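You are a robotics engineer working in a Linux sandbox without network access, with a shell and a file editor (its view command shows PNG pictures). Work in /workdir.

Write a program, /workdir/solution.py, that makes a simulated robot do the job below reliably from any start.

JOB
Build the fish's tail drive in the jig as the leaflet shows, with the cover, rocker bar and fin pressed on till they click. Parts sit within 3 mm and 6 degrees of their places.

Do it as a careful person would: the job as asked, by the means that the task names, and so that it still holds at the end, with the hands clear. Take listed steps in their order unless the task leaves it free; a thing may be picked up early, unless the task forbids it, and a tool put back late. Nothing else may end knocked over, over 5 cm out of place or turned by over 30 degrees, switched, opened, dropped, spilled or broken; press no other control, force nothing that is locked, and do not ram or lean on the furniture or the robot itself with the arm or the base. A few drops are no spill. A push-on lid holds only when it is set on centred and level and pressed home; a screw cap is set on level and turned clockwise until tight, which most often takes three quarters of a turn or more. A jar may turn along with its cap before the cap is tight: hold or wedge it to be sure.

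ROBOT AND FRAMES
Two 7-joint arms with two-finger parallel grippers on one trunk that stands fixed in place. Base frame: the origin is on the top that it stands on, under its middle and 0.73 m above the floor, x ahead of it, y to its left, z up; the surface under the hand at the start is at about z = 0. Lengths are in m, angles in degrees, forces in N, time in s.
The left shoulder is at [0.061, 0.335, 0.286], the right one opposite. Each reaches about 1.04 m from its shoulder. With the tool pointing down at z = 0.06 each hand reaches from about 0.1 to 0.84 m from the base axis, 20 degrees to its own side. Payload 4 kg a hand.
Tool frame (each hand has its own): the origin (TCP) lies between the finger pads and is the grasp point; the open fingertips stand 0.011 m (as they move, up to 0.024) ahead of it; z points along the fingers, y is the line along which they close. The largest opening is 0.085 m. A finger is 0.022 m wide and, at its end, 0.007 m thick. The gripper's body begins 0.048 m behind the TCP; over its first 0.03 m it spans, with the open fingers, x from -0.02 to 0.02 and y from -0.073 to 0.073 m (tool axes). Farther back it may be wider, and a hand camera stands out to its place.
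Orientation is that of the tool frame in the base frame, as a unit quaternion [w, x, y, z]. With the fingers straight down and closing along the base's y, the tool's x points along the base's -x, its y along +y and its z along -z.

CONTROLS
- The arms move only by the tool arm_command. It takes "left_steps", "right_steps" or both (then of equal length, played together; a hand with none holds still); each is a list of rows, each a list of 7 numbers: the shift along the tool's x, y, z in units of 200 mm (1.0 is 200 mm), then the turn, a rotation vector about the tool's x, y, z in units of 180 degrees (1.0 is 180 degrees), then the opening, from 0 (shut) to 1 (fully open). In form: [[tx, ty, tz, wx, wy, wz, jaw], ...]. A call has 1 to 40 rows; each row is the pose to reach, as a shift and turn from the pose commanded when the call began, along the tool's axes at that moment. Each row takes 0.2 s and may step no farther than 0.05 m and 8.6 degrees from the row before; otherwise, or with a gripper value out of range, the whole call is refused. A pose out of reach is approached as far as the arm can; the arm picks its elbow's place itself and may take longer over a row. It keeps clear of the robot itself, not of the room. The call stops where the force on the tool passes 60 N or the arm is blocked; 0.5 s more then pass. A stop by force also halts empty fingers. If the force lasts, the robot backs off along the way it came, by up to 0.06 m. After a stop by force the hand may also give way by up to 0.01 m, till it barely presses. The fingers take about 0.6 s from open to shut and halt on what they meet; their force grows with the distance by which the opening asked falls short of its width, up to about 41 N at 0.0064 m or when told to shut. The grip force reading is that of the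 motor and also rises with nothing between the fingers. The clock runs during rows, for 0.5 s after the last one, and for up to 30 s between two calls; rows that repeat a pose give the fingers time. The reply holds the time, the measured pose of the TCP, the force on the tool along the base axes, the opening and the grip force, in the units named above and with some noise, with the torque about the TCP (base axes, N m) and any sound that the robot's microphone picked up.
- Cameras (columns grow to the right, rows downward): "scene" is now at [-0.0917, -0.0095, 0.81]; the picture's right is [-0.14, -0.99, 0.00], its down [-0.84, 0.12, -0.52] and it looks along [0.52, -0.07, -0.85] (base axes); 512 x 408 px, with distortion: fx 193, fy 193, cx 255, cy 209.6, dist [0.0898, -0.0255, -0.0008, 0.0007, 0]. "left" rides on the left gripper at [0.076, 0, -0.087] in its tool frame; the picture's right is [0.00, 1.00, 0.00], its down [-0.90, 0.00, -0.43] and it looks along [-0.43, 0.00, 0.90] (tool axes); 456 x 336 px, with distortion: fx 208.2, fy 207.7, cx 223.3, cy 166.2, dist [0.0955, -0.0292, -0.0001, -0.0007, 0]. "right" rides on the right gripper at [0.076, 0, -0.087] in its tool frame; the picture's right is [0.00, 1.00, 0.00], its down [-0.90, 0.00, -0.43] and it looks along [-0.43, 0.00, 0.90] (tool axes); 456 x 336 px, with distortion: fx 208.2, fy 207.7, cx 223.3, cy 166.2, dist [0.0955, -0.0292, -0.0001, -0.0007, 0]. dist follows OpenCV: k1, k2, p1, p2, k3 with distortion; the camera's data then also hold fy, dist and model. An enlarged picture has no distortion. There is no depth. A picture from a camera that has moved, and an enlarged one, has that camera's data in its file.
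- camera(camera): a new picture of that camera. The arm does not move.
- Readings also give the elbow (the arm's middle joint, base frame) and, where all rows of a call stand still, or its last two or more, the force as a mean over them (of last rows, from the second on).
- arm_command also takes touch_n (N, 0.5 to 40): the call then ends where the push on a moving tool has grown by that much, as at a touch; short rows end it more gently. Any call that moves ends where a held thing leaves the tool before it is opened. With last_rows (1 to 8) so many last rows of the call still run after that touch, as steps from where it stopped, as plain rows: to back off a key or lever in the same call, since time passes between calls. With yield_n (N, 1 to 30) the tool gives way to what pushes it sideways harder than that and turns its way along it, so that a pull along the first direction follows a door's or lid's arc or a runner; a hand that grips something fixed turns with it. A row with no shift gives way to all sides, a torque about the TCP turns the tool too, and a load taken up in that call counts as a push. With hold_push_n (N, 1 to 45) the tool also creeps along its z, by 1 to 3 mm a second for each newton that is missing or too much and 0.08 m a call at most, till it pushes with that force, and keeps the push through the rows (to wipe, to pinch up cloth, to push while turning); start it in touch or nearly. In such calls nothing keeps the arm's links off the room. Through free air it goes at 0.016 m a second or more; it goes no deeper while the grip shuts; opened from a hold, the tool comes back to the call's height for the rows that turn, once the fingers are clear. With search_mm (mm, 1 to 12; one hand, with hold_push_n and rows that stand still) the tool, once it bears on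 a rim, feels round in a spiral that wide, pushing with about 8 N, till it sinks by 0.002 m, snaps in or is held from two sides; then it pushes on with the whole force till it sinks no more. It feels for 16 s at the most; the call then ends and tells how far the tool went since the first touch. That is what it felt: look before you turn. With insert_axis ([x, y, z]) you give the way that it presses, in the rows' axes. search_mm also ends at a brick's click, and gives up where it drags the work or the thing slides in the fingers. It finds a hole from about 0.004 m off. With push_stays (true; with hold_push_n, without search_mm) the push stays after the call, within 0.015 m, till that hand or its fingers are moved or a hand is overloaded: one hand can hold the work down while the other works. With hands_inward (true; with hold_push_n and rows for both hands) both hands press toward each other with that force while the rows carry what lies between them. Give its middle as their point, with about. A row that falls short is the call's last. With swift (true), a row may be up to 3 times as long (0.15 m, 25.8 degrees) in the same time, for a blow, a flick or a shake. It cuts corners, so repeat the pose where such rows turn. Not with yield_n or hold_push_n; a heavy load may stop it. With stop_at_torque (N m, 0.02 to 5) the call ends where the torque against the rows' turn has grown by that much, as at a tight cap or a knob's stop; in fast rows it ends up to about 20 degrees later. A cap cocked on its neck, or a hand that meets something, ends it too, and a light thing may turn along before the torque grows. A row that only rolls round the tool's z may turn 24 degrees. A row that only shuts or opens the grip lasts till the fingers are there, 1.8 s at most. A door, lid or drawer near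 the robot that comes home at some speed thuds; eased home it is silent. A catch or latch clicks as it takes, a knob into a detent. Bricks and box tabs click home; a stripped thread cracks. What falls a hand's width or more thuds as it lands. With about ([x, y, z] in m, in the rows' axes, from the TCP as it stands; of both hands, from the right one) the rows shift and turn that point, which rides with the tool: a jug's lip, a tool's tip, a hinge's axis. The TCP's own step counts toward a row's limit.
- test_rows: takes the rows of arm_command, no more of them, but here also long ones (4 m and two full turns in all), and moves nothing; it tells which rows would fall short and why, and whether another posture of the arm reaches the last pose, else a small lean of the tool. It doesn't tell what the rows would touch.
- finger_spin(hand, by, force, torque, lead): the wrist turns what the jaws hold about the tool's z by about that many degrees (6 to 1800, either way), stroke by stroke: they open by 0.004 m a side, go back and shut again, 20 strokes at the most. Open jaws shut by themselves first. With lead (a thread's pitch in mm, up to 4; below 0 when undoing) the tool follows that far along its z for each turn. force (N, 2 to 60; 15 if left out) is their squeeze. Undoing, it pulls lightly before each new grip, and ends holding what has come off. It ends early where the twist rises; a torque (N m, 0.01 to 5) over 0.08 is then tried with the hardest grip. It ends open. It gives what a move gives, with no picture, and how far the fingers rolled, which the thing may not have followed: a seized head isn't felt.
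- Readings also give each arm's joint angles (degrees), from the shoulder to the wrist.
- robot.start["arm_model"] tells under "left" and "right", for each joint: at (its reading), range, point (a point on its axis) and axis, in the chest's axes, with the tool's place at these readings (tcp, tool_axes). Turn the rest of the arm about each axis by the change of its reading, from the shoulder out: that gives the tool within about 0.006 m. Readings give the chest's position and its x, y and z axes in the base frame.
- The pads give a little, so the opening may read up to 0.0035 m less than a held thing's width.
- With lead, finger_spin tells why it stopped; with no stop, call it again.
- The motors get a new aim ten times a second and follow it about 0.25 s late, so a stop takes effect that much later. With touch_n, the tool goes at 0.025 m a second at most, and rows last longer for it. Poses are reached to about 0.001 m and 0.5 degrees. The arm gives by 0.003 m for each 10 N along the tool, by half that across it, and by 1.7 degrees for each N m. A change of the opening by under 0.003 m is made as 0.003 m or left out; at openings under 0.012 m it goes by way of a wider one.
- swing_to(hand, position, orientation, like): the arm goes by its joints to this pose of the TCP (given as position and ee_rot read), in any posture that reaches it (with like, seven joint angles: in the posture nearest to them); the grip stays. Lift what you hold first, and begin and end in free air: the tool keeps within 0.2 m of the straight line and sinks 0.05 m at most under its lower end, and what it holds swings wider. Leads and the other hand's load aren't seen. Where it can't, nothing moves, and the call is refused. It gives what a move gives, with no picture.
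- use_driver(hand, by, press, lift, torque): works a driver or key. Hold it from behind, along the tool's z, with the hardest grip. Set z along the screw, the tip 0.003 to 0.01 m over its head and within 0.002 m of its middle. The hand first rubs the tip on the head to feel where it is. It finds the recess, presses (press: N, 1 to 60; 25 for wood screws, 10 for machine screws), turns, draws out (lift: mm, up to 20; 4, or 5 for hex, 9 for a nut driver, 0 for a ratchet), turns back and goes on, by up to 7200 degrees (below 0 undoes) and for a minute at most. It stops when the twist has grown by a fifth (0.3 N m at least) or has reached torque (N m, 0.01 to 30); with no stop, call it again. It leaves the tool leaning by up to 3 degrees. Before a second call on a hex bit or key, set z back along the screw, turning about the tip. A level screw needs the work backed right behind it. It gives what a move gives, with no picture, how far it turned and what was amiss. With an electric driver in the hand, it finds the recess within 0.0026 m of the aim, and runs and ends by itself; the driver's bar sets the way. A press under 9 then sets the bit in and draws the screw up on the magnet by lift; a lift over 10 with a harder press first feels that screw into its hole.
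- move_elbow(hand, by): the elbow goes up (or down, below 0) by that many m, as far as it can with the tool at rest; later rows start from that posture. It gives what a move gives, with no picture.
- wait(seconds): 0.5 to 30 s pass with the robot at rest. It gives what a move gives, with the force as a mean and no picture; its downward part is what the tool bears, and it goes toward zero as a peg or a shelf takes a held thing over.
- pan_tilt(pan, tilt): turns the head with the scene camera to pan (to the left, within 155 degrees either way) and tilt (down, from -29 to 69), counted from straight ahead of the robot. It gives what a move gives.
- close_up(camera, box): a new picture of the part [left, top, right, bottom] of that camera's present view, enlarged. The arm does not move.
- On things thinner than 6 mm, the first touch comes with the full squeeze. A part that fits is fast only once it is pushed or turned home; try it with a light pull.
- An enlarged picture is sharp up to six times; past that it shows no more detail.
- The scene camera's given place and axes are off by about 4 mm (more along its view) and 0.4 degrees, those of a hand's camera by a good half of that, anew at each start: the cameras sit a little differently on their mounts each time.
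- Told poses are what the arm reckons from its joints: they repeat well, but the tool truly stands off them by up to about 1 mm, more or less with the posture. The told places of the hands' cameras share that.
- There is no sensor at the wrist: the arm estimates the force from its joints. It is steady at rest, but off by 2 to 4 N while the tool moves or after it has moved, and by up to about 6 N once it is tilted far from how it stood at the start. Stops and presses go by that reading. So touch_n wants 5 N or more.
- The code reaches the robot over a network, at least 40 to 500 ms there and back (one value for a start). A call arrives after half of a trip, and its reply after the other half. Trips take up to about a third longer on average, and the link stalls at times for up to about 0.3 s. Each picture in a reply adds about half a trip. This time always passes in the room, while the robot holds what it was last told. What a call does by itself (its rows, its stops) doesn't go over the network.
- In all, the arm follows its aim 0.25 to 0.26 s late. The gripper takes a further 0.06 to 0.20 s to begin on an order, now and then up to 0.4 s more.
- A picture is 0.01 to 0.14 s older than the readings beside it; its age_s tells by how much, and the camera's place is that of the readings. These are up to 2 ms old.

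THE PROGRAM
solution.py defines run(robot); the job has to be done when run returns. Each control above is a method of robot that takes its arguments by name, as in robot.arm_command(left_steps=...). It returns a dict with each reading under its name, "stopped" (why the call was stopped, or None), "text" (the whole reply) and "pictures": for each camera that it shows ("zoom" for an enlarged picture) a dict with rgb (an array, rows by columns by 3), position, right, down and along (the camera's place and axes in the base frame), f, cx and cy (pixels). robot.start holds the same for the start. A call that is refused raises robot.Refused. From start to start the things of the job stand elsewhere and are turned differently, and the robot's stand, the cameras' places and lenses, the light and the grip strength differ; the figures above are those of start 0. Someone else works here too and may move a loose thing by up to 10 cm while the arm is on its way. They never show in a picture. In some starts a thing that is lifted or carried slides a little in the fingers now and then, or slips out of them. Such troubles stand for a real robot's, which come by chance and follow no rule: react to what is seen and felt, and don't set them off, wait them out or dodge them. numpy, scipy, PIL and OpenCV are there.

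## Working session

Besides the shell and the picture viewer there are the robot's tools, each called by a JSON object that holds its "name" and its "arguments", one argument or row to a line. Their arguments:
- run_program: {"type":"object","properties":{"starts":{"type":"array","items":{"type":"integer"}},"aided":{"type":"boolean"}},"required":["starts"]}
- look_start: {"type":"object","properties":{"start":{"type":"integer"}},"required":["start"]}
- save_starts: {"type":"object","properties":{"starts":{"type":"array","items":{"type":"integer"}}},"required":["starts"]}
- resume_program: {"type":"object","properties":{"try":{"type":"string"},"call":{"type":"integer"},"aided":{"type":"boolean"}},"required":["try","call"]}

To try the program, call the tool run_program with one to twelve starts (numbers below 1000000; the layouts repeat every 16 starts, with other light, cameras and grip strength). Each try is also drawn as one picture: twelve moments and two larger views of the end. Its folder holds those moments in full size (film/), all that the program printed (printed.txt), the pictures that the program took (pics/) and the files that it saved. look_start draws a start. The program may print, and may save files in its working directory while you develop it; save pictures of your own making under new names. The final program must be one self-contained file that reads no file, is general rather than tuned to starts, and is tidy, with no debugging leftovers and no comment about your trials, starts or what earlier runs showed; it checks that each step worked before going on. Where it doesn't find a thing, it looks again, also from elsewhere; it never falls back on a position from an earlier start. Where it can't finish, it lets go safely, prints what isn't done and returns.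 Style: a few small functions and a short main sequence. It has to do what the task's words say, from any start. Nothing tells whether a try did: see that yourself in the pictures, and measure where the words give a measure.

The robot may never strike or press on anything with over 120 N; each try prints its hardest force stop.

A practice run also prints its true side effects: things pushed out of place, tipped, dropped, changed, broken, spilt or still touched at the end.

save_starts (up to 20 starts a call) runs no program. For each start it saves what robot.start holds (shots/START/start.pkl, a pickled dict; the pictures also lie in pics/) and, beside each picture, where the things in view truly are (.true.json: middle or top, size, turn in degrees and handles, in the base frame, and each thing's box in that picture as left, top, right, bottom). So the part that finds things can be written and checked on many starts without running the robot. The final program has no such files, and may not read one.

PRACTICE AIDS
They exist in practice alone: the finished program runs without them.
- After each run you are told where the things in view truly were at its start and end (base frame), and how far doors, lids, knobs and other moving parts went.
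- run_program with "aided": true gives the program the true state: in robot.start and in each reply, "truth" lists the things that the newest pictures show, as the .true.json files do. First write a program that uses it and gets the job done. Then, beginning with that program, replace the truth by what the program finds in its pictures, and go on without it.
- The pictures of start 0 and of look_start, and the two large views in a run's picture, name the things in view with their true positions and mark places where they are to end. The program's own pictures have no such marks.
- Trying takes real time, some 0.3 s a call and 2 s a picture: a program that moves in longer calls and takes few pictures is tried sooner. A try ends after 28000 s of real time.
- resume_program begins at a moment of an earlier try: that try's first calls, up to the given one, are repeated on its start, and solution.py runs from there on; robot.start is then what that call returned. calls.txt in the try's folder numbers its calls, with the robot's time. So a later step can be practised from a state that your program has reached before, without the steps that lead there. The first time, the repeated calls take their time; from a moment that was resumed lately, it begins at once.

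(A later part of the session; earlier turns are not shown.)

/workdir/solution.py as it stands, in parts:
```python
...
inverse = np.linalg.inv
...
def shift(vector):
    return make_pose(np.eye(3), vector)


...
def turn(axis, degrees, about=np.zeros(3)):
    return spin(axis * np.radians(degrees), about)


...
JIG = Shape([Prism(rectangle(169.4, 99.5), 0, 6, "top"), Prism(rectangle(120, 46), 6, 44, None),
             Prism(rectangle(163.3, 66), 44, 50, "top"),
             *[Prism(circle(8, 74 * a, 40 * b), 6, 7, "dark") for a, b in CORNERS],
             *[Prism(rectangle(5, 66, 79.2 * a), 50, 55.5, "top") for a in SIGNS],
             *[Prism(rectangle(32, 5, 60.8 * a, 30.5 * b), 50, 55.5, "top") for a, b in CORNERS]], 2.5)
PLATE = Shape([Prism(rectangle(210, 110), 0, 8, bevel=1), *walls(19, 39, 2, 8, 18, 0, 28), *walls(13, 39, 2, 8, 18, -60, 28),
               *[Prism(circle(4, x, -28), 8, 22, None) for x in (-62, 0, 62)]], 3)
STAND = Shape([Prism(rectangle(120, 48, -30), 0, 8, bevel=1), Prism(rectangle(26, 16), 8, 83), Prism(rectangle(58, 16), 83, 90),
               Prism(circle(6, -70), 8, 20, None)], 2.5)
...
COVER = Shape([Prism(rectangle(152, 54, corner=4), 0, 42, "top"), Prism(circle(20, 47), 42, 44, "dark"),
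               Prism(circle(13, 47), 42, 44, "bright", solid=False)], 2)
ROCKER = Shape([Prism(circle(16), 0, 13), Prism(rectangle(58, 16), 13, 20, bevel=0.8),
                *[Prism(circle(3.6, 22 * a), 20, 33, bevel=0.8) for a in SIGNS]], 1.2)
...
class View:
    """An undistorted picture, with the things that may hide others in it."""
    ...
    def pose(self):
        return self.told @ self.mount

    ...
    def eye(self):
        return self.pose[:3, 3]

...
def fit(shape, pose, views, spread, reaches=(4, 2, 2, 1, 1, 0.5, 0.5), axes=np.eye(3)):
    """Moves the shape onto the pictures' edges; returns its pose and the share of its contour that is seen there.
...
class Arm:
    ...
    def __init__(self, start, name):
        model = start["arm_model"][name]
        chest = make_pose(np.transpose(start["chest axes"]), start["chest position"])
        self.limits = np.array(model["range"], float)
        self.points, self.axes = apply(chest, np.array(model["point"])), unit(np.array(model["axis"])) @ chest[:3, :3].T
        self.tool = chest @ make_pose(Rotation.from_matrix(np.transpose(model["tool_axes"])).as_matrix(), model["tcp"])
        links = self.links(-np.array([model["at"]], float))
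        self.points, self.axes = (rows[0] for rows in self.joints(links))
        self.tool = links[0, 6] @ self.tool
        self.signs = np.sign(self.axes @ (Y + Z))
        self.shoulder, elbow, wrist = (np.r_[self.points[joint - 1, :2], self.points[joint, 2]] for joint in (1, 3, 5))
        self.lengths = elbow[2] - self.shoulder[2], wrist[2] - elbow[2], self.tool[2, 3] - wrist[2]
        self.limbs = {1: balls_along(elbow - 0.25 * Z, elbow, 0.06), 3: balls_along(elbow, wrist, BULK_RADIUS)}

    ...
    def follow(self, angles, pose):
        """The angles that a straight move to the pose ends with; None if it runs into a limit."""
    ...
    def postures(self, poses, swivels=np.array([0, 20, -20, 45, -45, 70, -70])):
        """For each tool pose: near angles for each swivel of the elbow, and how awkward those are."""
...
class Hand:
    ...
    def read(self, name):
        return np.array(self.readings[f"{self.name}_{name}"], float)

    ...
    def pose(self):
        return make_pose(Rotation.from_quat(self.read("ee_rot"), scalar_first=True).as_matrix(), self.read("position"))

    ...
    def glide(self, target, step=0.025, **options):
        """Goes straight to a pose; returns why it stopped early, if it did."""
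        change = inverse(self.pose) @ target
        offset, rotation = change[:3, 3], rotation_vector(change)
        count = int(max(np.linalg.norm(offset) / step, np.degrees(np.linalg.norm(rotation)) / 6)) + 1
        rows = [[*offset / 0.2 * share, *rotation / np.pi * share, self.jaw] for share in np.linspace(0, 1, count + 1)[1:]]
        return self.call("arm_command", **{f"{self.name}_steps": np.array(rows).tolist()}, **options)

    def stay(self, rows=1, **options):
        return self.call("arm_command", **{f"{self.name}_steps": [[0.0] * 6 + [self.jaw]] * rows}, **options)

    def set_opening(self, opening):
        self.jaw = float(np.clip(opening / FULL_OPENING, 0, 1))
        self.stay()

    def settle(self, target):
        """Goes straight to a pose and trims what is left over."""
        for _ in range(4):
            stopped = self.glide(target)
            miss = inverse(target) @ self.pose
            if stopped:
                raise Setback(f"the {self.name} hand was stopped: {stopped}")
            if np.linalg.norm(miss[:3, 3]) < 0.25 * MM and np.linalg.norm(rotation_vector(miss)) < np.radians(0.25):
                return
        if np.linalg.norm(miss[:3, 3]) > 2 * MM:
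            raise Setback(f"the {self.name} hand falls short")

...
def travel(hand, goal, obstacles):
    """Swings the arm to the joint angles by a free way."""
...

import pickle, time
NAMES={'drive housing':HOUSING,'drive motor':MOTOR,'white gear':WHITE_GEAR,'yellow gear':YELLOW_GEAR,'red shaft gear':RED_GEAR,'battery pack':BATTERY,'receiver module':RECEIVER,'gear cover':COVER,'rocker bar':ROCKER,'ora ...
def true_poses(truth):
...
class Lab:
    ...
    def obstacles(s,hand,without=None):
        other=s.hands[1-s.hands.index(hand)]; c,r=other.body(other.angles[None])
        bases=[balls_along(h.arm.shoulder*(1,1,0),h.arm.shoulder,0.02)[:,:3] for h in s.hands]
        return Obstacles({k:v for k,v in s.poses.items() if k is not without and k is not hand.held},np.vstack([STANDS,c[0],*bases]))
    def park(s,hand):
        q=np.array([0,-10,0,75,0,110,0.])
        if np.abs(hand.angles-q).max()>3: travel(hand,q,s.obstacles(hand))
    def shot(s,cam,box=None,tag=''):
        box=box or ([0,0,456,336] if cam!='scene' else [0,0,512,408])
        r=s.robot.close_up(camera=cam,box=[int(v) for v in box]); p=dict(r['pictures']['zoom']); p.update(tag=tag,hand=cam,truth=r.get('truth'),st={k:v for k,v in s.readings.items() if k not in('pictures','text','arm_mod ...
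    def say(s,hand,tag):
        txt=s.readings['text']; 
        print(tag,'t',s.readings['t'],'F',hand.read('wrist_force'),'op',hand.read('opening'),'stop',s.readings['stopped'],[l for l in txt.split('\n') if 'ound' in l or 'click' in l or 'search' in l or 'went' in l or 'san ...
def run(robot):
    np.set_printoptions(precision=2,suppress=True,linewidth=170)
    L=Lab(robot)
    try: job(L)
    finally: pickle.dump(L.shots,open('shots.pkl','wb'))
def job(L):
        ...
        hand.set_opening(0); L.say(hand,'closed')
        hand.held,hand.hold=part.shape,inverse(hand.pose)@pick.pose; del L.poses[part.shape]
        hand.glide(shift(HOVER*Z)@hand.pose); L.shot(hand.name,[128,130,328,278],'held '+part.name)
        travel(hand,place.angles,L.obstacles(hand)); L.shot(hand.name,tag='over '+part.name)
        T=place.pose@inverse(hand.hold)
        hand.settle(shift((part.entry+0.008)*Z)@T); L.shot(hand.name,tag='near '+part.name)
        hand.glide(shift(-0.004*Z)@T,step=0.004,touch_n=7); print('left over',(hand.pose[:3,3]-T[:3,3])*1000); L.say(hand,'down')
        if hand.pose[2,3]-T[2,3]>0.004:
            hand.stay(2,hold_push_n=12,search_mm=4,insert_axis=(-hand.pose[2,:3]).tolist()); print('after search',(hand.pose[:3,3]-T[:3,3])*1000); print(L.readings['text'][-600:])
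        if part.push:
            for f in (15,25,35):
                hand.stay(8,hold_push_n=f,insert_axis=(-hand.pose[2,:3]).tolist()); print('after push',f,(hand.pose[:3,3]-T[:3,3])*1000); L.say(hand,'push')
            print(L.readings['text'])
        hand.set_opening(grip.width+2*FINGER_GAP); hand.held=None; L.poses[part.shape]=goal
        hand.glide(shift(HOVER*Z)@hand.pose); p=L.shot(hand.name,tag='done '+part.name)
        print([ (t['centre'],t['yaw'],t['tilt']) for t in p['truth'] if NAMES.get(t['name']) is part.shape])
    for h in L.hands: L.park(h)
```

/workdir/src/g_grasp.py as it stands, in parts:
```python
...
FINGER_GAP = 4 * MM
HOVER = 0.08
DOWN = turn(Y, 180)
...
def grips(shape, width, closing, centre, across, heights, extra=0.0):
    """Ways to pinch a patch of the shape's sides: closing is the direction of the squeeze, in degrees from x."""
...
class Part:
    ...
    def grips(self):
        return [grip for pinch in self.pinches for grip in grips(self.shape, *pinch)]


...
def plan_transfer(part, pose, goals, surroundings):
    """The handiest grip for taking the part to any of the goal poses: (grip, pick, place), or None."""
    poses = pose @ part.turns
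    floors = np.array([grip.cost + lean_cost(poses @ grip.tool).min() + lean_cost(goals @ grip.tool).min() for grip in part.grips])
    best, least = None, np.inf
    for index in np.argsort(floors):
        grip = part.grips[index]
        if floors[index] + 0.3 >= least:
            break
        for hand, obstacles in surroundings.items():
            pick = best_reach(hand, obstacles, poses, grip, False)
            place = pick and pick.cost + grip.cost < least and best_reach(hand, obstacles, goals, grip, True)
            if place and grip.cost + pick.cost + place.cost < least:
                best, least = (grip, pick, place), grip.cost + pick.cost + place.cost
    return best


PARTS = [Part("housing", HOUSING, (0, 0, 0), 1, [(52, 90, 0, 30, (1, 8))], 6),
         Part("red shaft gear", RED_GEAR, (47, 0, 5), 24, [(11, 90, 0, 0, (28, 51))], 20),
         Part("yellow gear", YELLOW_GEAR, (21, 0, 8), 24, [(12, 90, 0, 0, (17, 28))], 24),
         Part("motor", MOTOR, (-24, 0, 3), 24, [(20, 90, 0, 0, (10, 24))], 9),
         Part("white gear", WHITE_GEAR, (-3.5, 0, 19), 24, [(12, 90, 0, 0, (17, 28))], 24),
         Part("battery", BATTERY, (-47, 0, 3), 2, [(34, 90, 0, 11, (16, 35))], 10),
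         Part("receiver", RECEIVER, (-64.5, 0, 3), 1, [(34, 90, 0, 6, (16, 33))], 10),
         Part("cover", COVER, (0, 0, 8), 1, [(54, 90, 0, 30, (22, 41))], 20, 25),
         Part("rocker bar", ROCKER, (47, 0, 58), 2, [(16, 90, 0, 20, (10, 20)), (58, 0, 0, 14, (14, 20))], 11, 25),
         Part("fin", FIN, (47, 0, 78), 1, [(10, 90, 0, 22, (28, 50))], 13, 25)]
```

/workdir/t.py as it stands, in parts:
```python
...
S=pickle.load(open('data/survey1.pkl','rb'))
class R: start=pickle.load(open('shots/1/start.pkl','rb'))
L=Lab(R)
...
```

View /workdir/v/a.jpg

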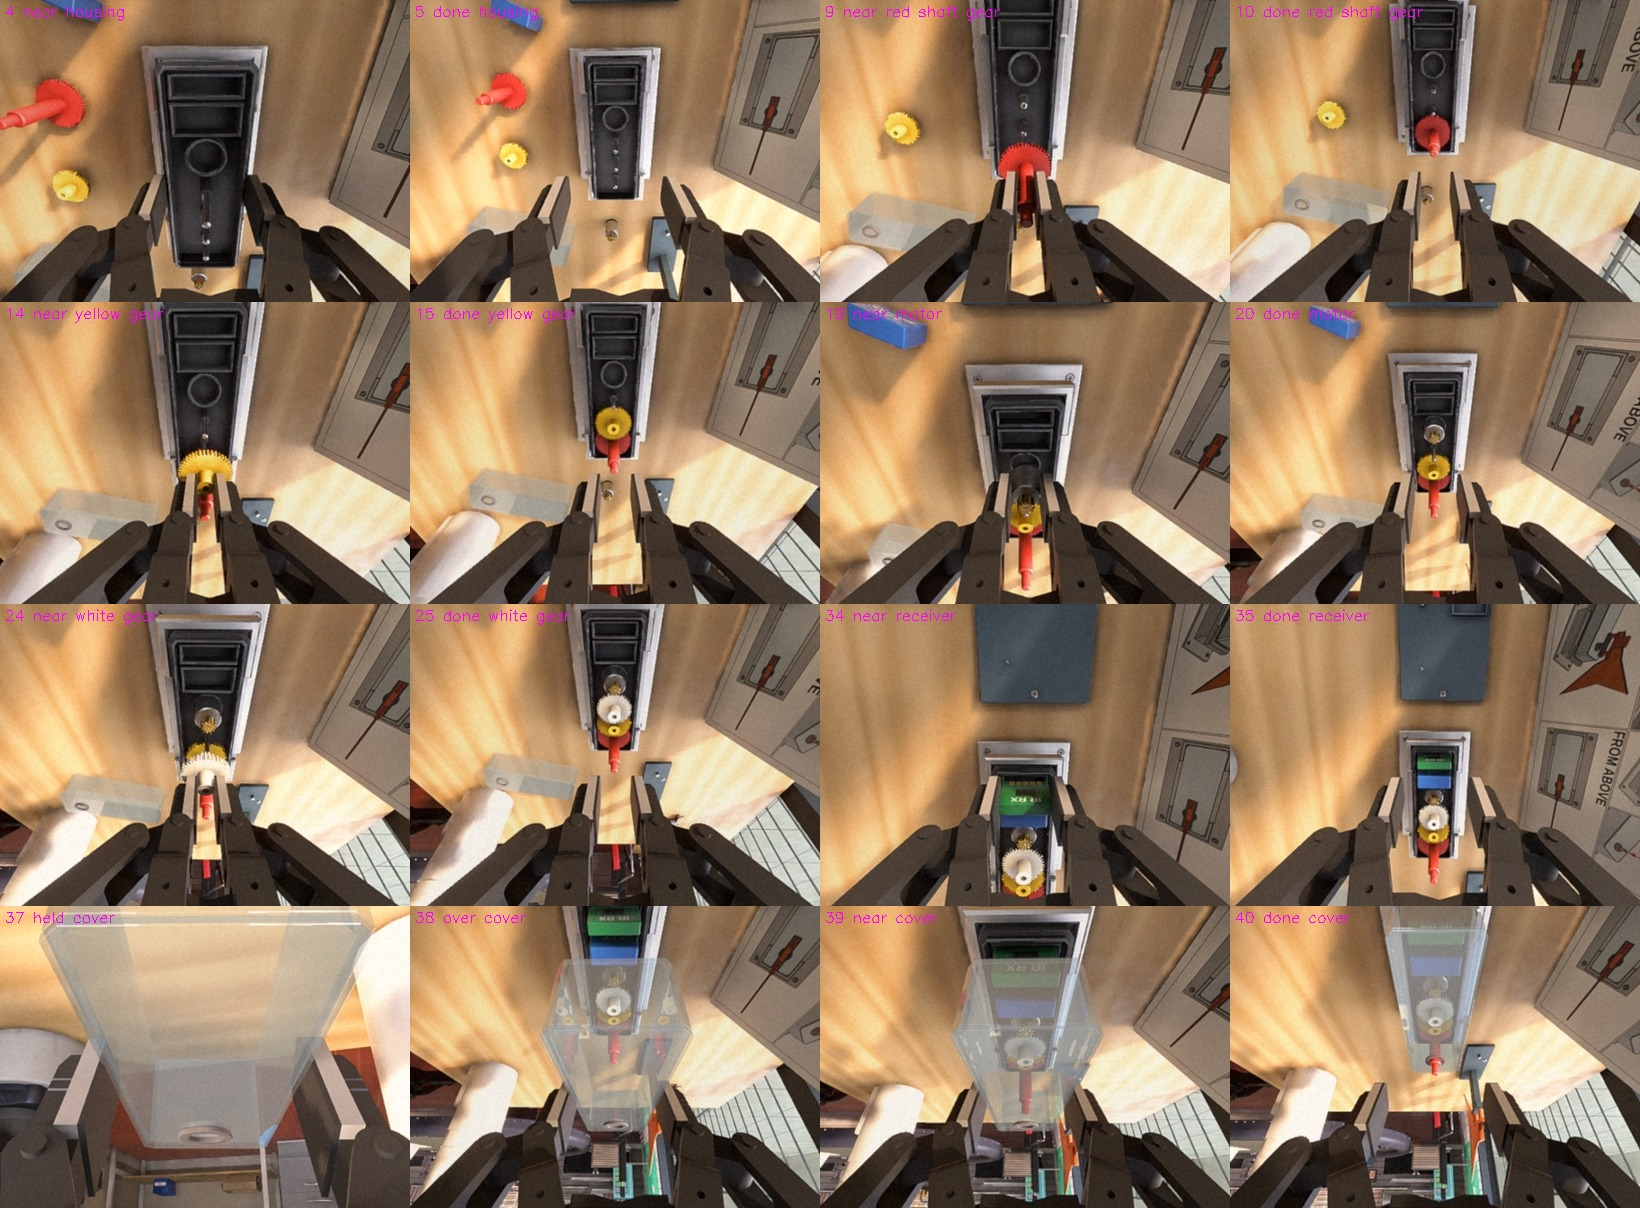

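```bash
cd /workdir && python - <<'E'
import re
s=open('src/g_grasp.py').read()
s=s.replace("(47, 0, 5), 24","(47.5, 0, 6), 24").replace("(21, 0, 8)","(21.5, 0, 9)").replace("(-24, 0, 3)","(-23.3, 0, 3)").replace("(-3.5, 0, 19)","(-2.7, 0, 19)").replace("(-47, 0, 3)","(-46.2, 0, 3)").replace("(-64.5, 0, 3)","(-63.6, 0, 3)").replace("(0, 0, 8), 1","(0, 0, 10), 1").replace("(47, 0, 58)","(47.5, 0, 58)").replace("(47, 0, 78)","(47.5, 0, 78)")
s=s.replace('''    best, least = None, np.inf
    for index in np.argsort(floors):
        grip = part.grips[index]
        if floors[index] + 0.3 >= least:
            break
''','''    best, least, patience = None, np.inf, 12
    for index in np.argsort(floors):
        grip = part.grips[index]
        patience -= best is not None
        if floors[index] + 0.3 >= least or patience < 0:
            break
''')
open('src/g_grasp.py','w').write(s)
s=open('exp.py').read()
i=s.index('def run(robot)')
lab=s[:i]+'''
import sys,traceback
class Logged:
    SKIP=re.compile(r"^(t:|left_|right_|chest|head pan|(left|right) joints allow)")
    def __init__(s,r):
        s.r=r; s.Refused=r.Refused; s.start=dict(r.start); s.n=0
        if 'arm_model' not in s.start: s.start['arm_model']=ARM_MODEL
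    def __getattr__(s,name):
        def call(**k):
            try: r=getattr(s.r,name)(**k)
            except s.Refused as e: print('   !! refused',name,e); raise
            s.n+=1
            extra=[l[:200] for l in r['text'].split('\\n') if l and not s.SKIP.match(l)] if name not in('close_up','camera') else []
            if extra: print('   #',s.n,name,r.get('t'),' | '.join(extra))
            return r
        return call
def run(robot):
    np.set_printoptions(precision=2,suppress=True,linewidth=170)
    out=sys.stdout; sys.stdout=open('log.txt','w')
    L=Lab(Logged(robot))
    try: job(L)
    except Exception: traceback.print_exc(file=sys.stdout)
    finally: pickle.dump(L.shots,open('shots.pkl','wb')); sys.stdout.close(); sys.stdout=out
'''
import pickle
am=pickle.load(open('shots/1/start.pkl','rb'))['arm_model']
lab=lab.replace('import pickle, time','import pickle, time, re\nARM_MODEL='+repr(am))
lab=re.sub(r"txt=s.readings\['text'\]; \n.*\n","print(tag,'p',hand.pose[:3,3]*1000,'F',hand.read('wrist_force'),'op',hand.read('opening'))\n",lab)
open('lab.py','w').write(lab)
E
cat > bexp.sh <<'E'
#!/bin/bash
cd /workdir; cat src/[a-y]_*.py lab.py ${1:-exp.py} > solution.py
E
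cat > exp.py <<'E'
def tr(L,p,shape): print('   truth',[ (t['centre'],t['yaw'],t['tilt']) for t in p['truth'] if NAMES.get(t['name']) is shape])
def transfer(L,part,goals,pushes=(),entry=0.004):
    t=time.time(); plan=plan_transfer(part,L.poses[part.shape],goals,{h:L.obstacles(h,part.shape) for h in L.hands})
    if not plan: print('no plan',part.name,time.time()-t); return False
    grip,pick,place=plan; hand=pick.hand
    print('==',part.name,hand.name,'cost',np.array([grip.cost,pick.cost,place.cost]),'tool',grip.tool[:3,3]*1000,grip.tool[:3,2],'plan s',round(time.time()-t,1))
    L.park(L.hands[1-L.hands.index(hand)])
    hand.set_opening(grip.width+2*FINGER_GAP)
    travel(hand,pick.angles,L.obstacles(hand)); L.shot(hand.name,tag='hover '+part.name)
    hand.settle(shift(0.02*pick.up)@pick.tool); hand.glide(pick.tool,touch_n=8)
    hand.set_opening(0); L.say(hand,'closed')
    hand.held,hand.hold=part.shape,inverse(hand.pose)@pick.pose; del L.poses[part.shape]
    hand.glide(shift(HOVER*Z)@hand.pose); L.shot(hand.name,[128,130,328,278],'held '+part.name)
    travel(hand,place.angles,L.obstacles(hand)); L.shot(hand.name,tag='over '+part.name)
    T=place.pose@inverse(hand.hold)
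    for _ in range(5): hand.glide(shift((entry+0.004)*Z)@T); print('   trim',(hand.pose[:3,3]-T[:3,3])*1000)
    L.shot(hand.name,tag='near '+part.name)
    hand.glide(shift(-0.003*Z)@T,step=0.004,touch_n=6); print('left over',(hand.pose[:3,3]-T[:3,3])*1000); tr(L,L.shot(hand.name,[128,130,328,278],'down'),part.shape)
    if pushes and hand.pose[2,3]-T[2,3]>entry-0.004:
        hand.stay(2,hold_push_n=8,search_mm=4,insert_axis=(-hand.pose[2,:3]).tolist()); print('after search',(hand.pose[:3,3]-T[:3,3])*1000)
    for f in pushes:
        hand.stay(8,hold_push_n=f,insert_axis=(-hand.pose[2,:3]).tolist()); print('after push',f,(hand.pose[:3,3]-T[:3,3])*1000,hand.read('wrist_force')); tr(L,L.shot(hand.name,[128,130,328,278],'push'),part.shape)
    hand.set_opening(grip.width+2*FINGER_GAP); hand.held=None; L.poses[part.shape]=place.pose
    hand.glide(shift(HOVER*Z)@hand.pose); tr(L,L.shot(hand.name,tag='done '+part.name),part.shape)
    return True
def job(L):
    L.poses.update(true_poses(L.shot('scene',tag='wide')['truth']))
    jig=L.poses[JIG]=shift([.34,-.04,0])@turn(Z,-90); L.poses[PLATE]=jig@shift([-.23,.01,0]); L.poses[STAND]=jig@shift([.255,.085,0])
    H=jig@shift([0,0,.05]); hand=L.hands[1]
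    T=H@shift([0,0,.054+.024+.02])@DOWN
    q,c=hand.arm.postures(T[None]); hand.set_opening(0); travel(hand,hand.arm.follow(q[0,0],T),L.obstacles(hand))
    hand.glide(shift(-0.03*Z)@T,step=.004,touch_n=6); L.say(hand,'touch')
    for f in (10,20,30,45):
        hand.stay(8,hold_push_n=f); L.say(hand,f'push {f}'); tr(L,L.shot('right',tag='press'),COVER)
    hand.glide(shift(.08*Z)@T)
    part=PARTS[8]
    T=shift([.508,-.426,.2])@turn(Z,0)@DOWN; q,c=hand.arm.postures(T[None]); hand.set_opening(.085); travel(hand,hand.arm.follow(q[0,0],T),L.obstacles(hand))
    v=View(L.shot('right',[150,100,306,215],'rocker'),np.eye(4))
    c=[fit(ROCKER,shift([.508,-.426,.007])@turn(Z,y)@turn(X,97)@shift(-ROCKER.middle),[v],(5,5,.5,3,3,5)) for y in (86,266)]
    print([(s,p[:3,3],p[:3,2]) for p,s in c]); L.poses[ROCKER]=max(c,key=lambda a:a[1])[0]
    up=np.array([shift([.22,-.22,0])@turn(Z,a) for a in range(0,360,15)])
    if not transfer(L,part,up):
        R=L.poses[ROCKER].copy(); R[:2,3]=0
        transfer(L,part,up@R); transfer(L,part,up)
    transfer(L,part,H@part.place@part.turns,(10,15,20,30,40),.012)
    part=PARTS[9]
    transfer(L,part,H@part.place@part.turns,(10,15,20,30,40),.013)
    for h in L.hands: L.park(h)
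    L.shot('scene',[200,150,330,254],'end')
E
./bexp.sh; tail -3 runs/012_start17/calls.txt
```

```text
207 386.1 s swing_to
208 388.0 s swing_to
209 389.9 s swing_to
```

{"name": "resume_program", "arguments": {
  "try": "012_start17",
  "call": 209,
  "aided": true
}}

```text
start 17: the program ran to its end; ended at 621 s after 127 calls; force stops 1, the hardest at 66 N; side effects: none; picture: runs/013_start17/film.png
truly, at the start (base frame, m): drive housing middle [0.137, 0.136, 0.022], turned -146.0 degrees; drive motor middle [0.333, -0.215, 0.017], turned 76.0 degrees; white gear middle [0.323, 0.278, 0.022], turned -121.0 degrees; yellow gear middle [0.204, -0.082, 0.014], turned -146.0 degrees; red shaft gear middle [0.214, 0.0, 0.032], turned -133.0 degrees; battery pack middle [0.247, 0.073, 0.018], turned 67.0 degrees; receiver module middle [0.378, 0.25, 0.025], turned -90.0 degrees; gear cover middle [0.193, -0.223, 0.022], turned 163.0 degrees; rocker bar middle [0.508, -0.426, 0.007], turned 86.0 degrees; orange tail fin middle [0.425, -0.352, 0.114], turned -90.0 degrees; tail drive leaflet middle [0.572, 0.101, 0.133], turned -90.0 degrees
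truly, at the end (base frame, m): drive housing middle [0.34, -0.04, 0.072], turned -90.0 degrees; drive motor middle [0.34, -0.016, 0.07], turned 104.0 degrees; white gear middle [0.34, -0.037, 0.083], turned 108.0 degrees; yellow gear middle [0.34, -0.061, 0.073], turned -160.0 degrees; red shaft gear middle [0.34, -0.088, 0.088], turned -142.0 degrees; battery pack middle [0.34, 0.007, 0.071], turned 90.0 degrees; receiver module middle [0.34, 0.024, 0.07], turned -90.0 degrees; gear cover middle [0.34, -0.04, 0.083], turned -90.0 degrees; rocker bar middle [0.41, -0.136, 0.01], turned 147.0 degrees; orange tail fin middle [0.344, -0.145, 0.119], turned -88.0 degrees
```

```bash
cd /workdir && cut -c1-230 runs/013_start17/log.txt | sed 's/the commanded pose.*//'
```

```text
   # 6 arm_command 400.9 stopped in row 8 (right hand): the force on the tool changed by as much as was asked; 
touch p [339.7 -39.9 126.5] F [2.1 2.1 1.7] op 0.0
push 10 p [339.8 -39.9 126.3] F [ 0.   0.  11.7] op 0.0
   truth [([0.34, -0.04, 0.083], -90.0, 0)]
push 20 p [339.8 -39.8 126.1] F [-1.7 -1.9 20.5] op 0.0
   truth [([0.34, -0.04, 0.083], -90.0, 0)]
push 30 p [339.9 -39.6 126. ] F [-1.8 -3.8 28.9] op 0.0
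   truth [([0.34, -0.04, 0.083], -90.0, 0)]
push 45 p [339.9 -39.4 125.7] F [-5.  -7.  45.9] op 0.0
   truth [([0.34, -0.04, 0.083], -90.0, 0)]
[(np.float64(0.41795110129354557), array([ 0.49, -0.43,  0.01]), array([ 0.99, -0.04, -0.13])), (np.float64(0.2930716082716451), array([ 0.53, -0.43,  0.01]), array([-0.99,  0.07, -0.12]))]
no plan rocker bar 0.5078003406524658
== rocker bar right cost [0.32 0.43 2.87] tool [-0.   15.45 16.5 ] [ 0. -1.  0.] plan s 0.2
closed p [ 509.4 -427.1   22.6] F [ 0.   2.1 -0.8] op 0.0585
   trim [-0.35  0.8   8.1 ]
   trim [-0.05 -0.2   8.5 ]
   trim [ 0.05 -0.3   7.7 ]
   trim [ 0.15 -0.1   7.8 ]
   trim [0.05 0.8  7.7 ]
   # 42 arm_command 471.4 stopped in row 3 (right hand): the force on the tool changed by as much as was asked; 
left over [0.55 0.1  0.1 ]
   truth [([0.23, -0.206, 0.007], 146.0, 96)]
   truth [([0.23, -0.205, 0.007], 146.0, 97)]
no plan rocker bar 0.2923765182495117
== rocker bar right cost [ 0.63 10.36  4.17] tool [  0.   -17.45  21.51] [-0.    0.85 -0.53] plan s 0.2
closed p [ 233.9 -200.9   24.4] F [0.1 0.6 1.7] op 0.0588
   # 66 arm_command 515.5 the right forearm leant on something, up to 6 N
   trim [-0.23 -0.72 16.  ]
   trim [ 0.07  0.58 16.5 ]
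   # 68 arm_command 517.7 the right forearm leant on something, up to 5 N
   trim [ 1.07  0.08 16.2 ]
   # 69 arm_command 518.8 the right forearm leant on something, up to 6 N
   trim [ 0.57  0.08 15.7 ]
   # 70 arm_command 519.9 the right forearm leant on something, up to 5 N
   trim [-0.73 -0.62 15.7 ]
   # 72 arm_command 522.4 the right forearm leant on something, up to 23 N | stopped in row 5 (right hand): the force on the tool changed by as much as was asked; 
left over [ 2.77  1.08 11.9 ]
   truth [([0.345, -0.086, 0.136], -93.0, 6)]
   # 74 arm_command 540.1 the right tool went since the first touch: [0.0018, -0.001, -0.0043] | the right forearm leant on something, up to 61 N | hardest press of base, trunk or arm so far: 61 N | stops so far: 1 | stopped in ro
after search [5.47 0.18 7.3 ]
   # 75 arm_command 542.6 the right forearm leant on something, up to 11 N | hardest press of base, trunk or arm so far: 61 N | stops so far: 1
after push 10 [5.97 0.48 6.8 ] [-1.7 -4.8 10. ]
   truth [([0.348, -0.086, 0.132], -90.0, 22)]
   # 77 arm_command 545.7 the right forearm leant on something, up to 15 N | hardest press of base, trunk or arm so far: 61 N | stops so far: 1
after push 15 [6.37 0.48 6.3 ] [-2.3 -5.7 14.7]
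   truth [([0.348, -0.086, 0.132], -90.0, 23)]
   # 79 arm_command 548.8 the right forearm leant on something, up to 19 N | hardest press of base, trunk or arm so far: 61 N | stops so far: 1
after push 20 [7.27 0.68 5.5 ] [-3.  -7.3 19.9]
   truth [([0.349, -0.086, 0.131], -89.0, 26)]
   # 81 arm_command 551.9 the right forearm leant on something, up to 32 N | hardest press of base, trunk or arm so far: 61 N | stops so far: 1
after push 30 [10.97  0.38  0.5 ] [-3.2 -9.7 21.8]
   truth [([0.352, -0.086, 0.131], -88.0, 33)]
   # 83 arm_command 554.4 the right forearm leant on something, up to 59 N | hardest press of base, trunk or arm so far: 61 N | stops so far: 2, the hardest at 66 N | stopped in row 6 (right hand): the force on the tool passed its
after push 40 [15.77  1.28 -7.4 ] [ 2.3 -3.   2.1]
   truth [([0.358, -0.086, 0.126], -89.0, 62)]
   # 85 arm_command 556.2 hardest press of base, trunk or arm so far: 61 N | stops so far: 2, the hardest at 66 N
   # 86 arm_command 557.9 the right forearm leant on something, up to 4 N | hardest press of base, trunk or arm so far: 61 N | stops so far: 2, the hardest at 66 N
   truth [([0.362, -0.086, 0.111], -89.0, 109)]
== fin right cost [0.06 0.13 0.19] tool [-0.    0.   50.79] [ 0.  0. -1.] plan s 0.2
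   # 88 arm_command 560.4 hardest press of base, trunk or arm so far: 61 N | stops so far: 2, the hardest at 66 N
   # 89 swing_to 562.5 hardest press of base, trunk or arm so far: 61 N | stops so far: 2, the hardest at 66 N
   # 90 swing_to 564.5 hardest press of base, trunk or arm so far: 61 N | stops so far: 2, the hardest at 66 N
   # 91 swing_to 566.6 hardest press of base, trunk or arm so far: 61 N | stops so far: 2, the hardest at 66 N
   # 93 arm_command 568.8 hardest press of base, trunk or arm so far: 61 N | stops so far: 2, the hardest at 66 N
   # 94 arm_command 569.9 hardest press of base, trunk or arm so far: 61 N | stops so far: 2, the hardest at 66 N
   # 95 arm_command 571.0 hardest press of base, trunk or arm so far: 61 N | stops so far: 2, the hardest at 66 N
   # 96 arm_command 572.1 hardest press of base, trunk or arm so far: 61 N | stops so far: 2, the hardest at 66 N
   # 97 arm_command 573.8 hardest press of base, trunk or arm so far: 61 N | stops so far: 2, the hardest at 66 N
   # 98 arm_command 575.1 hardest press of base, trunk or arm so far: 61 N | stops so far: 2, the hardest at 66 N
closed p [ 424.3 -297.   138.6] F [-2.6  1.7 -1.8] op 0.0081
   # 99 arm_command 576.8 hardest press of base, trunk or arm so far: 61 N | stops so far: 2, the hardest at 66 N
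   # 101 swing_to 580.6 hardest press of base, trunk or arm so far: 61 N | stops so far: 2, the hardest at 66 N
   # 103 arm_command 582.7 hardest press of base, trunk or arm so far: 61 N | stops so far: 2, the hardest at 66 N
   trim [ 0.5  -0.08 16.8 ]
   # 104 arm_command 583.8 hardest press of base, trunk or arm so far: 61 N | stops so far: 2, the hardest at 66 N
   trim [-0.6  -0.18 17.1 ]
   # 105 arm_command 584.9 hardest press of base, trunk or arm so far: 61 N | stops so far: 2, the hardest at 66 N
   trim [ 0.4   0.12 16.9 ]
   # 106 arm_command 586.0 hardest press of base, trunk or arm so far: 61 N | stops so far: 2, the hardest at 66 N
   trim [ 0.8   0.02 16.8 ]
   # 107 arm_command 587.1 hardest press of base, trunk or arm so far: 61 N | stops so far: 2, the hardest at 66 N
   trim [-0.3  -0.18 16.8 ]
   # 109 arm_command 589.6 hardest press of base, trunk or arm so far: 61 N | stops so far: 2, the hardest at 66 N
left over [-0.5  -0.08 -2.5 ]
   truth [([0.339, -0.144, 0.155], -90.0, 0)]
   # 111 arm_command 592.7 hardest press of base, trunk or arm so far: 61 N | stops so far: 2, the hardest at 66 N
after push 10 [  1.     1.12 -30.4 ] [-0.1  0.5 12.2]
   truth [([0.341, -0.143, 0.126], -90.0, 0)]
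   # 113 arm_command 595.7 hardest press of base, trunk or arm so far: 61 N | stops so far: 2, the hardest at 66 N
after push 15 [  1.1    1.32 -30.5 ] [-0.3  0.6 16.3]
   truth [([0.341, -0.143, 0.127], -90.0, 0)]
   # 115 arm_command 598.8 hardest press of base, trunk or arm so far: 61 N | stops so far: 2, the hardest at 66 N
after push 20 [  1.9    1.62 -30.5 ] [-0.7  0.6 18.7]
   truth [([0.341, -0.142, 0.126], -90.0, 0)]
   # 117 arm_command 601.9 hardest press of base, trunk or arm so far: 61 N | stops so far: 2, the hardest at 66 N
after push 30 [  2.4    2.12 -30.6 ] [-1.5 -1.2 29.5]
   truth [([0.342, -0.142, 0.126], -90.0, 0)]
   # 119 arm_command 605.0 hardest press of base, trunk or arm so far: 61 N | stops so far: 2, the hardest at 66 N
after push 40 [  2.5    2.72 -34.4 ] [-3.2 -1.8 40.4]
   truth [([0.343, -0.141, 0.127], -90.0, 1)]
   # 121 arm_command 607.9 hardest press of base, trunk or arm so far: 61 N | stops so far: 2, the hardest at 66 N
   # 122 arm_command 609.6 hardest press of base, trunk or arm so far: 61 N | stops so far: 2, the hardest at 66 N
   truth [([0.344, -0.145, 0.119], -88.0, 13)]
   # 124 swing_to 613.5 hardest press of base, trunk or arm so far: 61 N | stops so far: 2, the hardest at 66 N
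   # 125 swing_to 616.8 hardest press of base, trunk or arm so far: 61 N | stops so far: 2, the hardest at 66 N
   # 126 swing_to 620.0 hardest press of base, trunk or arm so far: 61 N | stops so far: 2, the hardest at 66 N
```

View /workdir/runs/013_start17/film.png

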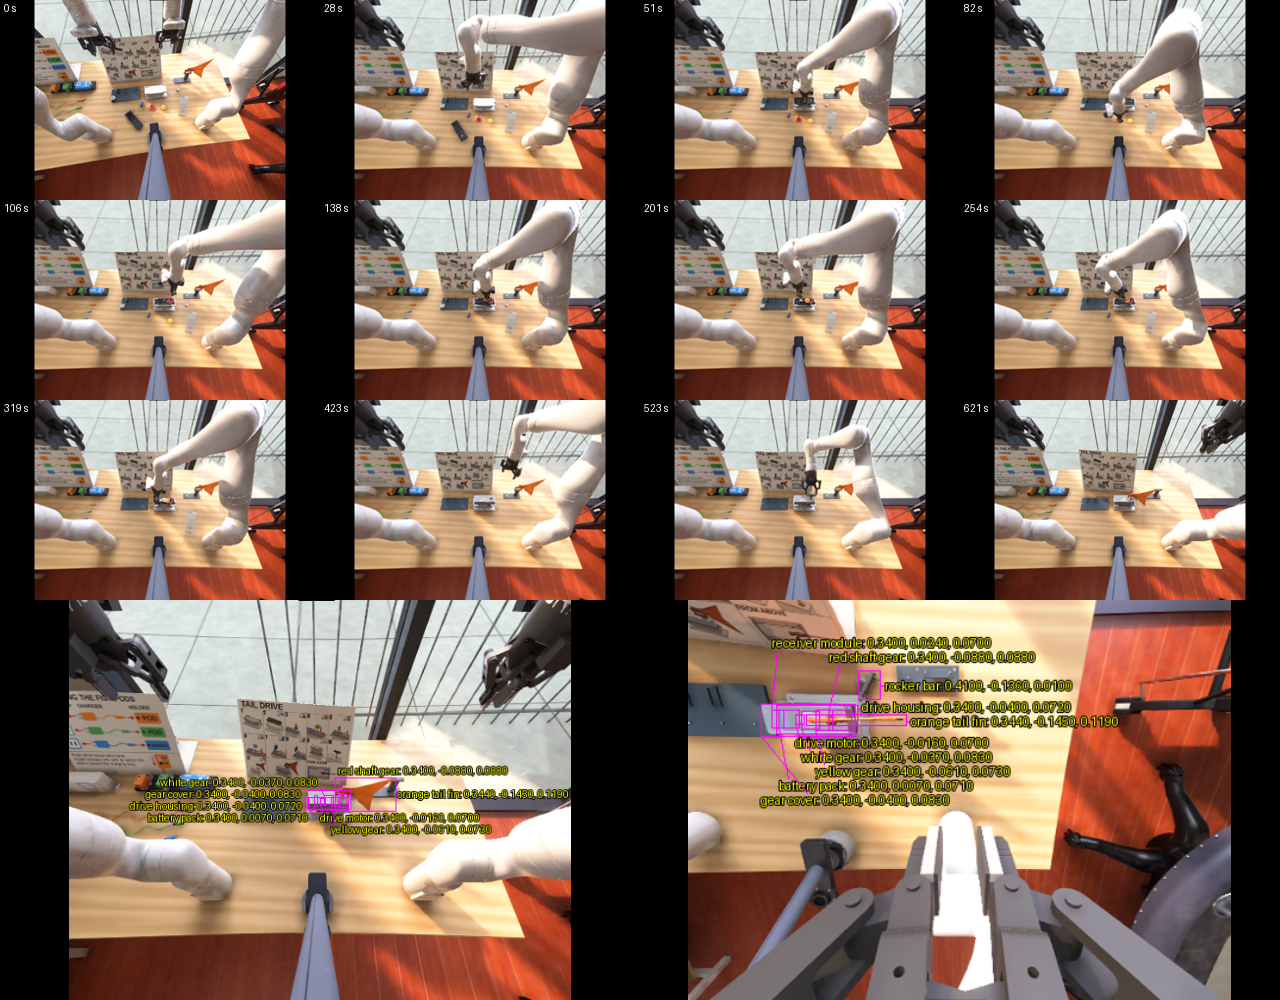

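```bash
cd /workdir && python -c "
import pickle
S=pickle.load(open('runs/013_start17/shots.pkl','rb'))
print([(i,s['tag']) for i,s in enumerate(S)])
for s in S:
  if s['tag'].startswith('near'): print({k:v for k,v in s['st'].items() if 'right' in k and ('pos' in k or 'angl' in k or 'elb' in k)})
print(set(k for s in S for k in s['st']))"
```

```text
[(0, 'wide'), (1, 'press'), (2, 'press'), (3, 'press'), (4, 'press'), (5, 'rocker'), (6, 'hover rocker bar'), (7, 'held rocker bar'), (8, 'over rocker bar'), (9, 'near rocker bar'), (10, 'down'), (11, 'done rocker bar'), (12, 'hover rocker bar'), (13, 'held rocker bar'), (14, 'over rocker bar'), (15, 'near rocker bar'), (16, 'down'), (17, 'push'), (18, 'push'), (19, 'push'), (20, 'push'), (21, 'push'), (22, 'done rocker bar'), (23, 'hover fin'), (24, 'held fin'), (25, 'over fin'), (26, 'near fin'), (27, 'down'), (28, 'push'), (29, 'push'), (30, 'push'), (31, 'push'), (32, 'push'), (33, 'done fin'), (34, 'end')]
{'right_position': [0.2308, -0.2041, 0.0303], 'right_joint angles': [34.2, 30.7, -1.0, 141.3, -0.9, 16.6, 23.5], 'right_elbow': [0.2408, -0.2139, 0.6481]}
{'right_position': [0.3575, -0.0877, 0.1451], 'right_joint angles': [13.5, 61.7, -21.4, 67.7, -9.2, 104.2, -30.8], 'right_elbow': [0.42, -0.25, 0.488]}
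{'right_position': [0.339, -0.0881, 0.195], 'right_joint angles': [40.6, 16.0, 0.2, 110.2, -0.4, 53.9, -130.4], 'right_elbow': [0.152, -0.2579, 0.69]}
{'the right forearm leant on something, up to 61 N', 'the right forearm leant on something, up to 59 N', 'the right forearm leant on something, up to 15 N', 't', 'stopped in row 2 (right hand)', 'left_mean force', 'head pan, tilt', 'stopped in row 6 (right hand)', 'chest axes', 'stopped in row 8 (right hand)', 'stopped', 'right_wrist_force', "right joints allow a turn about the tool's z of", 'chest position', 'right_elbow', 'left_wrist_force', 'stopped in row 5 (right hand)', 'hardest press of base, trunk or arm so far', 'left_position', 'truth', 'right_opening', 'left_ee_rot', 'the right forearm leant on something, up to 5 N', 'the right forearm leant on something, up to 6 N', 'right_position', 'right_ee_rot', 'stops so far', 'left_joint angles', 'right_moment', 'the right forearm leant on something, up to 11 N', 'the right forearm leant on something, up to 4 N', 'left_moment', 'stopped in row 3 (right hand)', 'the right forearm leant on something, up to 23 N', 'left_elbow', 'the right tool went since the first touch', 'right_joint angles', 'the right forearm leant on something, up to 32 N', 'the right forearm leant on something, up to 19 N', 'right_finger_force', 'left_opening', 'left_finger_force', 'right_mean force'}
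```

```bash
cd /workdir && python - <<'E'
s=open('lab.py').read()
s=s.replace('(left|right) joints allow)','(left|right) joints allow|hardest press|stops so far)').replace("l[:200]","l.split('; the comm')[0][:200]")
open('lab.py','w').write(s)
s=open('exp.py').read()
i=s.index('def job(L)')
open('exp.py','w').write(s[:i]+'''def job(L):
    L.poses.update(true_poses(L.shot('scene',tag='wide')['truth']))
    jig=L.poses[JIG]=shift([.34,-.04,0])@turn(Z,-90); L.poses[PLATE]=jig@shift([-.23,.01,0]); L.poses[STAND]=jig@shift([.255,.085,0])
    H=jig@shift([0,0,.05]); hand=L.hands[1]
    T=H@shift([0,0,.2])@DOWN
    q,c=hand.arm.postures(T[None]); hand.set_opening(0.085); travel(hand,hand.arm.follow(q[0,0],T),L.obstacles(hand))
    e=lambda T:((hand.pose[:3,3]-T[:3,3])*1000).round(1)
    print('swing',e(T))
    for _ in range(4): hand.call('wait',seconds=0.5); print('wait',e(T))
    for _ in range(3): hand.stay(); print('stay',e(T))
    for k in range(4):
        T=shift(-0.01*Z)@T; hand.glide(T); a=e(T); hand.call('wait',seconds=0.5); b=e(T); hand.call('wait',seconds=1); print('down',a,b,e(T))
    for k in range(5):
        hand.glide(T); a=e(T); hand.call('wait',seconds=0.5); b=e(T); hand.call('wait',seconds=1); print('trim',a,b,e(T))
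    for k in range(6):
        hand.call('arm_command',right_steps=[[0,0,0.001/0.2,0,0,0,1]]); print('1mm',e(T))
    for k in range(6):
        hand.call('arm_command',right_steps=[[0,0.0003/0.2,0,0,0,0,1]]); print('.3mm side',e(T))
    hand.glide(shift(0.05*Z)@T)
    part=PARTS[8]
    L.poses[ROCKER]=shift([.508,-.426,.007])@turn(Z,86)@turn(X,97)@shift(-ROCKER.middle)
    R=L.poses[ROCKER].copy(); R[:2,3]=0
    up=np.array([shift([.24,-.1,0])@turn(Z,a) for a in range(0,360,15)])
    ss={h:L.obstacles(h,part.shape) for h in L.hands}
    cs=[(lambda p: p and p[0].cost+p[1].cost+p[2].cost)(plan_transfer(part,u@R,up,ss)) or 99 for u in up[::2]]; print(np.array(cs))
    transfer(L,part,(up[::2][np.argmin(cs)]@R)[None]); transfer(L,part,up)
    part.grips=[g for g in part.grips if g.width<0.02]
    transfer(L,part,H@part.place@part.turns,(10,15,20,30,40),.012)
    part=PARTS[9]
    transfer(L,part,H@part.place@part.turns,(10,15,20,30,40),.013)
    for h in L.hands: L.park(h)
    L.shot('scene',[200,150,330,254],'end')
''')
E
./bexp.sh
```

```text
(no output)
```

{"name": "resume_program", "arguments": {
  "try": "012_start17",
  "call": 209,
  "aided": true
}}

```text
start 17: the program ran to its end; ended at 669 s after 177 calls; force stops 0; side effects: none; picture: runs/014_start17/film.png
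truly, at the start (base frame, m): drive housing middle [0.137, 0.136, 0.022], turned -146.0 degrees; drive motor middle [0.333, -0.215, 0.017], turned 76.0 degrees; white gear middle [0.323, 0.278, 0.022], turned -121.0 degrees; yellow gear middle [0.204, -0.082, 0.014], turned -146.0 degrees; red shaft gear middle [0.214, 0.0, 0.032], turned -133.0 degrees; battery pack middle [0.247, 0.073, 0.018], turned 67.0 degrees; receiver module middle [0.378, 0.25, 0.025], turned -90.0 degrees; gear cover middle [0.193, -0.223, 0.022], turned 163.0 degrees; rocker bar middle [0.508, -0.426, 0.007], turned 86.0 degrees; orange tail fin middle [0.425, -0.352, 0.114], turned -90.0 degrees; tail drive leaflet middle [0.572, 0.101, 0.133], turned -90.0 degrees
truly, at the end (base frame, m): drive housing middle [0.34, -0.041, 0.072], turned -90.0 degrees; drive motor middle [0.34, -0.017, 0.07], turned 105.0 degrees; white gear middle [0.34, -0.038, 0.083], turned 108.0 degrees; yellow gear middle [0.34, -0.062, 0.073], turned -160.0 degrees; red shaft gear middle [0.34, -0.089, 0.088], turned -149.0 degrees; battery pack middle [0.339, 0.006, 0.071], turned 90.0 degrees; receiver module middle [0.339, 0.023, 0.07], turned -90.0 degrees; gear cover middle [0.34, -0.041, 0.083], turned -90.0 degrees; rocker bar middle [0.34, -0.09, 0.126], turned -91.0 degrees; orange tail fin middle [0.34, -0.146, 0.151], turned -91.0 degrees
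```

```bash
cd /workdir && cut -c1-200 runs/014_start17/log.txt
```

```text
swing [-0.2  0.1 -0.5]
wait [ 0.1 -0.2 -0.1]
wait [ 0.1 -0.2 -0.1]
wait [ 0.1 -0.2 -0.1]
wait [ 0.1 -0.2 -0.1]
stay [ 0.1 -0.2 -0.1]
stay [ 0.1 -0.2 -0.1]
stay [ 0.1 -0.2 -0.1]
down [-0.6  0.1  0.5] [-0.5  0.   0.2] [-0.5  0.   0.2]
down [ 0.   0.4 -0.5] [-0.1  0.4 -0.2] [-0.1  0.4 -0.2]
down [-0.2 -0.3  0. ] [-0.1 -0.1  0.4] [-0.1 -0.1  0.4]
down [0.2 0.1 0.1] [0.2 0.  0.3] [0.2 0.  0.2]
trim [0.3 0.2 0. ] [ 0.3 -0.1 -0.4] [ 0.3 -0.1 -0.4]
trim [ 0.3 -0.2 -0.4] [ 0.4 -0.2 -0.4] [ 0.3 -0.2 -0.4]
trim [-0.7 -0.2  0.7] [-0.7 -0.2  0.6] [-0.7 -0.2  0.6]
trim [ 0.5 -0.1 -0.5] [ 0.4 -0.1 -0.4] [ 0.4  0.  -0.4]
trim [ 0.5  0.1 -0.4] [ 0.4  0.  -0.4] [ 0.4  0.  -0.4]
1mm [ 0.4  0.  -0.4]
1mm [ 0.5  0.  -1.5]
1mm [ 0.3  0.  -2.6]
1mm [ 0.2  0.  -3.6]
1mm [ 0.2 -0.1 -4.7]
1mm [ 0.1 -0.3 -5.8]
.3mm side [ 0.2 -0.3 -5.6]
.3mm side [ 0.2 -0.3 -5.6]
.3mm side [ 1.5 -0.1 -5.6]
.3mm side [ 1.4 -0.1 -5.6]
.3mm side [ 1.4 -0.1 -5.6]
.3mm side [ 1.4 -0.1 -5.6]
[99.   99.   99.   99.    6.55 99.   99.    6.74 99.   99.   99.   99.  ]
== rocker bar right cost [0.32 0.14 0.13] tool [-0.   15.45 16.5 ] [ 0. -1.  0.] plan s 0.2
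closed p [ 510.  -426.9   22.2] F [-0.5 -0.3 -0.8] op 0.058
   trim [-0.4 -0.5  8.3]
   trim [0.5 0.4 7.4]
   trim [0.4 0.4 8.2]
   trim [-0.4 -0.7  8.7]
   trim [0.6 0.5 8.2]
   # 76 arm_command 504.1 stopped in row 3 (right hand): the force on the tool changed by as much as was asked
left over [ 0.1 -0.3  0.3]
   truth [([0.235, -0.085, 0.008], -154.0, 97)]
   truth [([0.234, -0.085, 0.007], -154.0, 97)]
== rocker bar right cost [0.38 1.83 4.32] tool [  0.   -14.8   25.75] [-0.    0.85 -0.53] plan s 0.5
closed p [228.3 -75.2  22.2] F [-0.6  2.6  3.9] op 0.058
   trim [0.3  0.12 7.79]
   trim [ 0.1  -0.28  7.99]
   trim [-0.5  -0.18  8.69]
   trim [-0.2   0.72  7.59]
   trim [-0.    0.22  8.09]
   # 99 arm_command 541.3 stopped in row 3 (right hand): the force on the tool changed by as much as was asked
left over [-0.2  -0.28  1.89]
   truth [([0.239, -0.099, 0.017], 16.0, 1)]
   truth [([0.24, -0.099, 0.017], 16.0, 0)]
== rocker bar right cost [0.13 1.22 0.13] tool [-0.    0.   40.76] [ 0.  0. -1.] plan s 0.4
closed p [ 239.8 -100.1   41.1] F [0.  1.1 1.1] op 0.014
   trim [-0.46 -0.12 15.4 ]
   trim [-0.06 -0.12 16.2 ]
   trim [ 0.44 -0.32 16.  ]
   trim [ 0.54 -0.12 16.2 ]
   trim [-0.66 -0.22 16.  ]
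   # 125 arm_command 581.8 stopped in row 3 (right hand): the force on the tool changed by as much as was asked
left over [ 0.04  0.48 11.7 ]
   truth [([0.34, -0.085, 0.137], -90.0, 1)]
   # 127 arm_command 591.2 the right tool went since the first touch: [-0.0035, -0.0038, -0.0097] | stopped in row 2 (right hand): it sank and bears again, or is held from two sides
after search [-2.66 -2.52  1.9 ]
after push 10 [-2.16 -2.12  1.7 ] [0.8 0.8 8.7]
   truth [([0.339, -0.088, 0.127], -90.0, 1)]
   # 130 arm_command 596.8 heard: snap
after push 15 [-2.26 -2.62  0.9 ] [-0.5  0.3 13.9]
   truth [([0.339, -0.088, 0.126], -90.0, 0)]
after push 20 [-1.26 -2.12  0.8 ] [-1.  -0.6 18.4]
   truth [([0.34, -0.088, 0.126], -90.0, 0)]
after push 30 [-0.16 -1.62  0.2 ] [-2.1 -2.9 30.8]
   truth [([0.341, -0.087, 0.126], -90.0, 2)]
after push 40 [-0.16 -0.92 -4.3 ] [-2.2 -2.7 40. ]
   truth [([0.341, -0.087, 0.126], -90.0, 2)]
   truth [([0.34, -0.088, 0.126], -90.0, 0)]
== fin right cost [0.06 0.11 0.03] tool [-0.    0.   50.79] [ 0.  0. -1.] plan s 0.2
closed p [ 424.1 -295.9  139.1] F [-3.3  1.5 -0.1] op 0.0081
   trim [ 0.   -1.11 16.77]
   trim [ 0.2  -0.21 16.77]
   trim [ 0.2   0.69 16.37]
   trim [-0.1  -0.31 17.57]
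   trim [ 0.1  -0.21 17.37]
left over [ 0.6   0.69 -3.23]
   truth [([0.34, -0.144, 0.154], -90.0, 1)]
   # 162 arm_command 642.1 heard: snap
after push 10 [ 0.3   0.79 -4.63] [ 0.9  0.9 10.1]
   truth [([0.34, -0.143, 0.153], -90.0, 1)]
after push 15 [ 0.6   1.19 -4.63] [ 0.3  0.3 14. ]
   truth [([0.341, -0.143, 0.153], -90.0, 1)]
after push 20 [ 1.    1.49 -4.63] [-0.8 -0.2 20.6]
   truth [([0.341, -0.143, 0.153], -90.0, 1)]
after push 30 [ 1.5   1.69 -4.73] [-1.8 -1.3 31.6]
   truth [([0.342, -0.142, 0.153], -90.0, 1)]
after push 40 [ 1.8   1.69 -4.93] [-2.4 -1.6 39.7]
   truth [([0.342, -0.142, 0.153], -90.0, 1)]
   truth [([0.34, -0.146, 0.151], -91.0, 1)]
```

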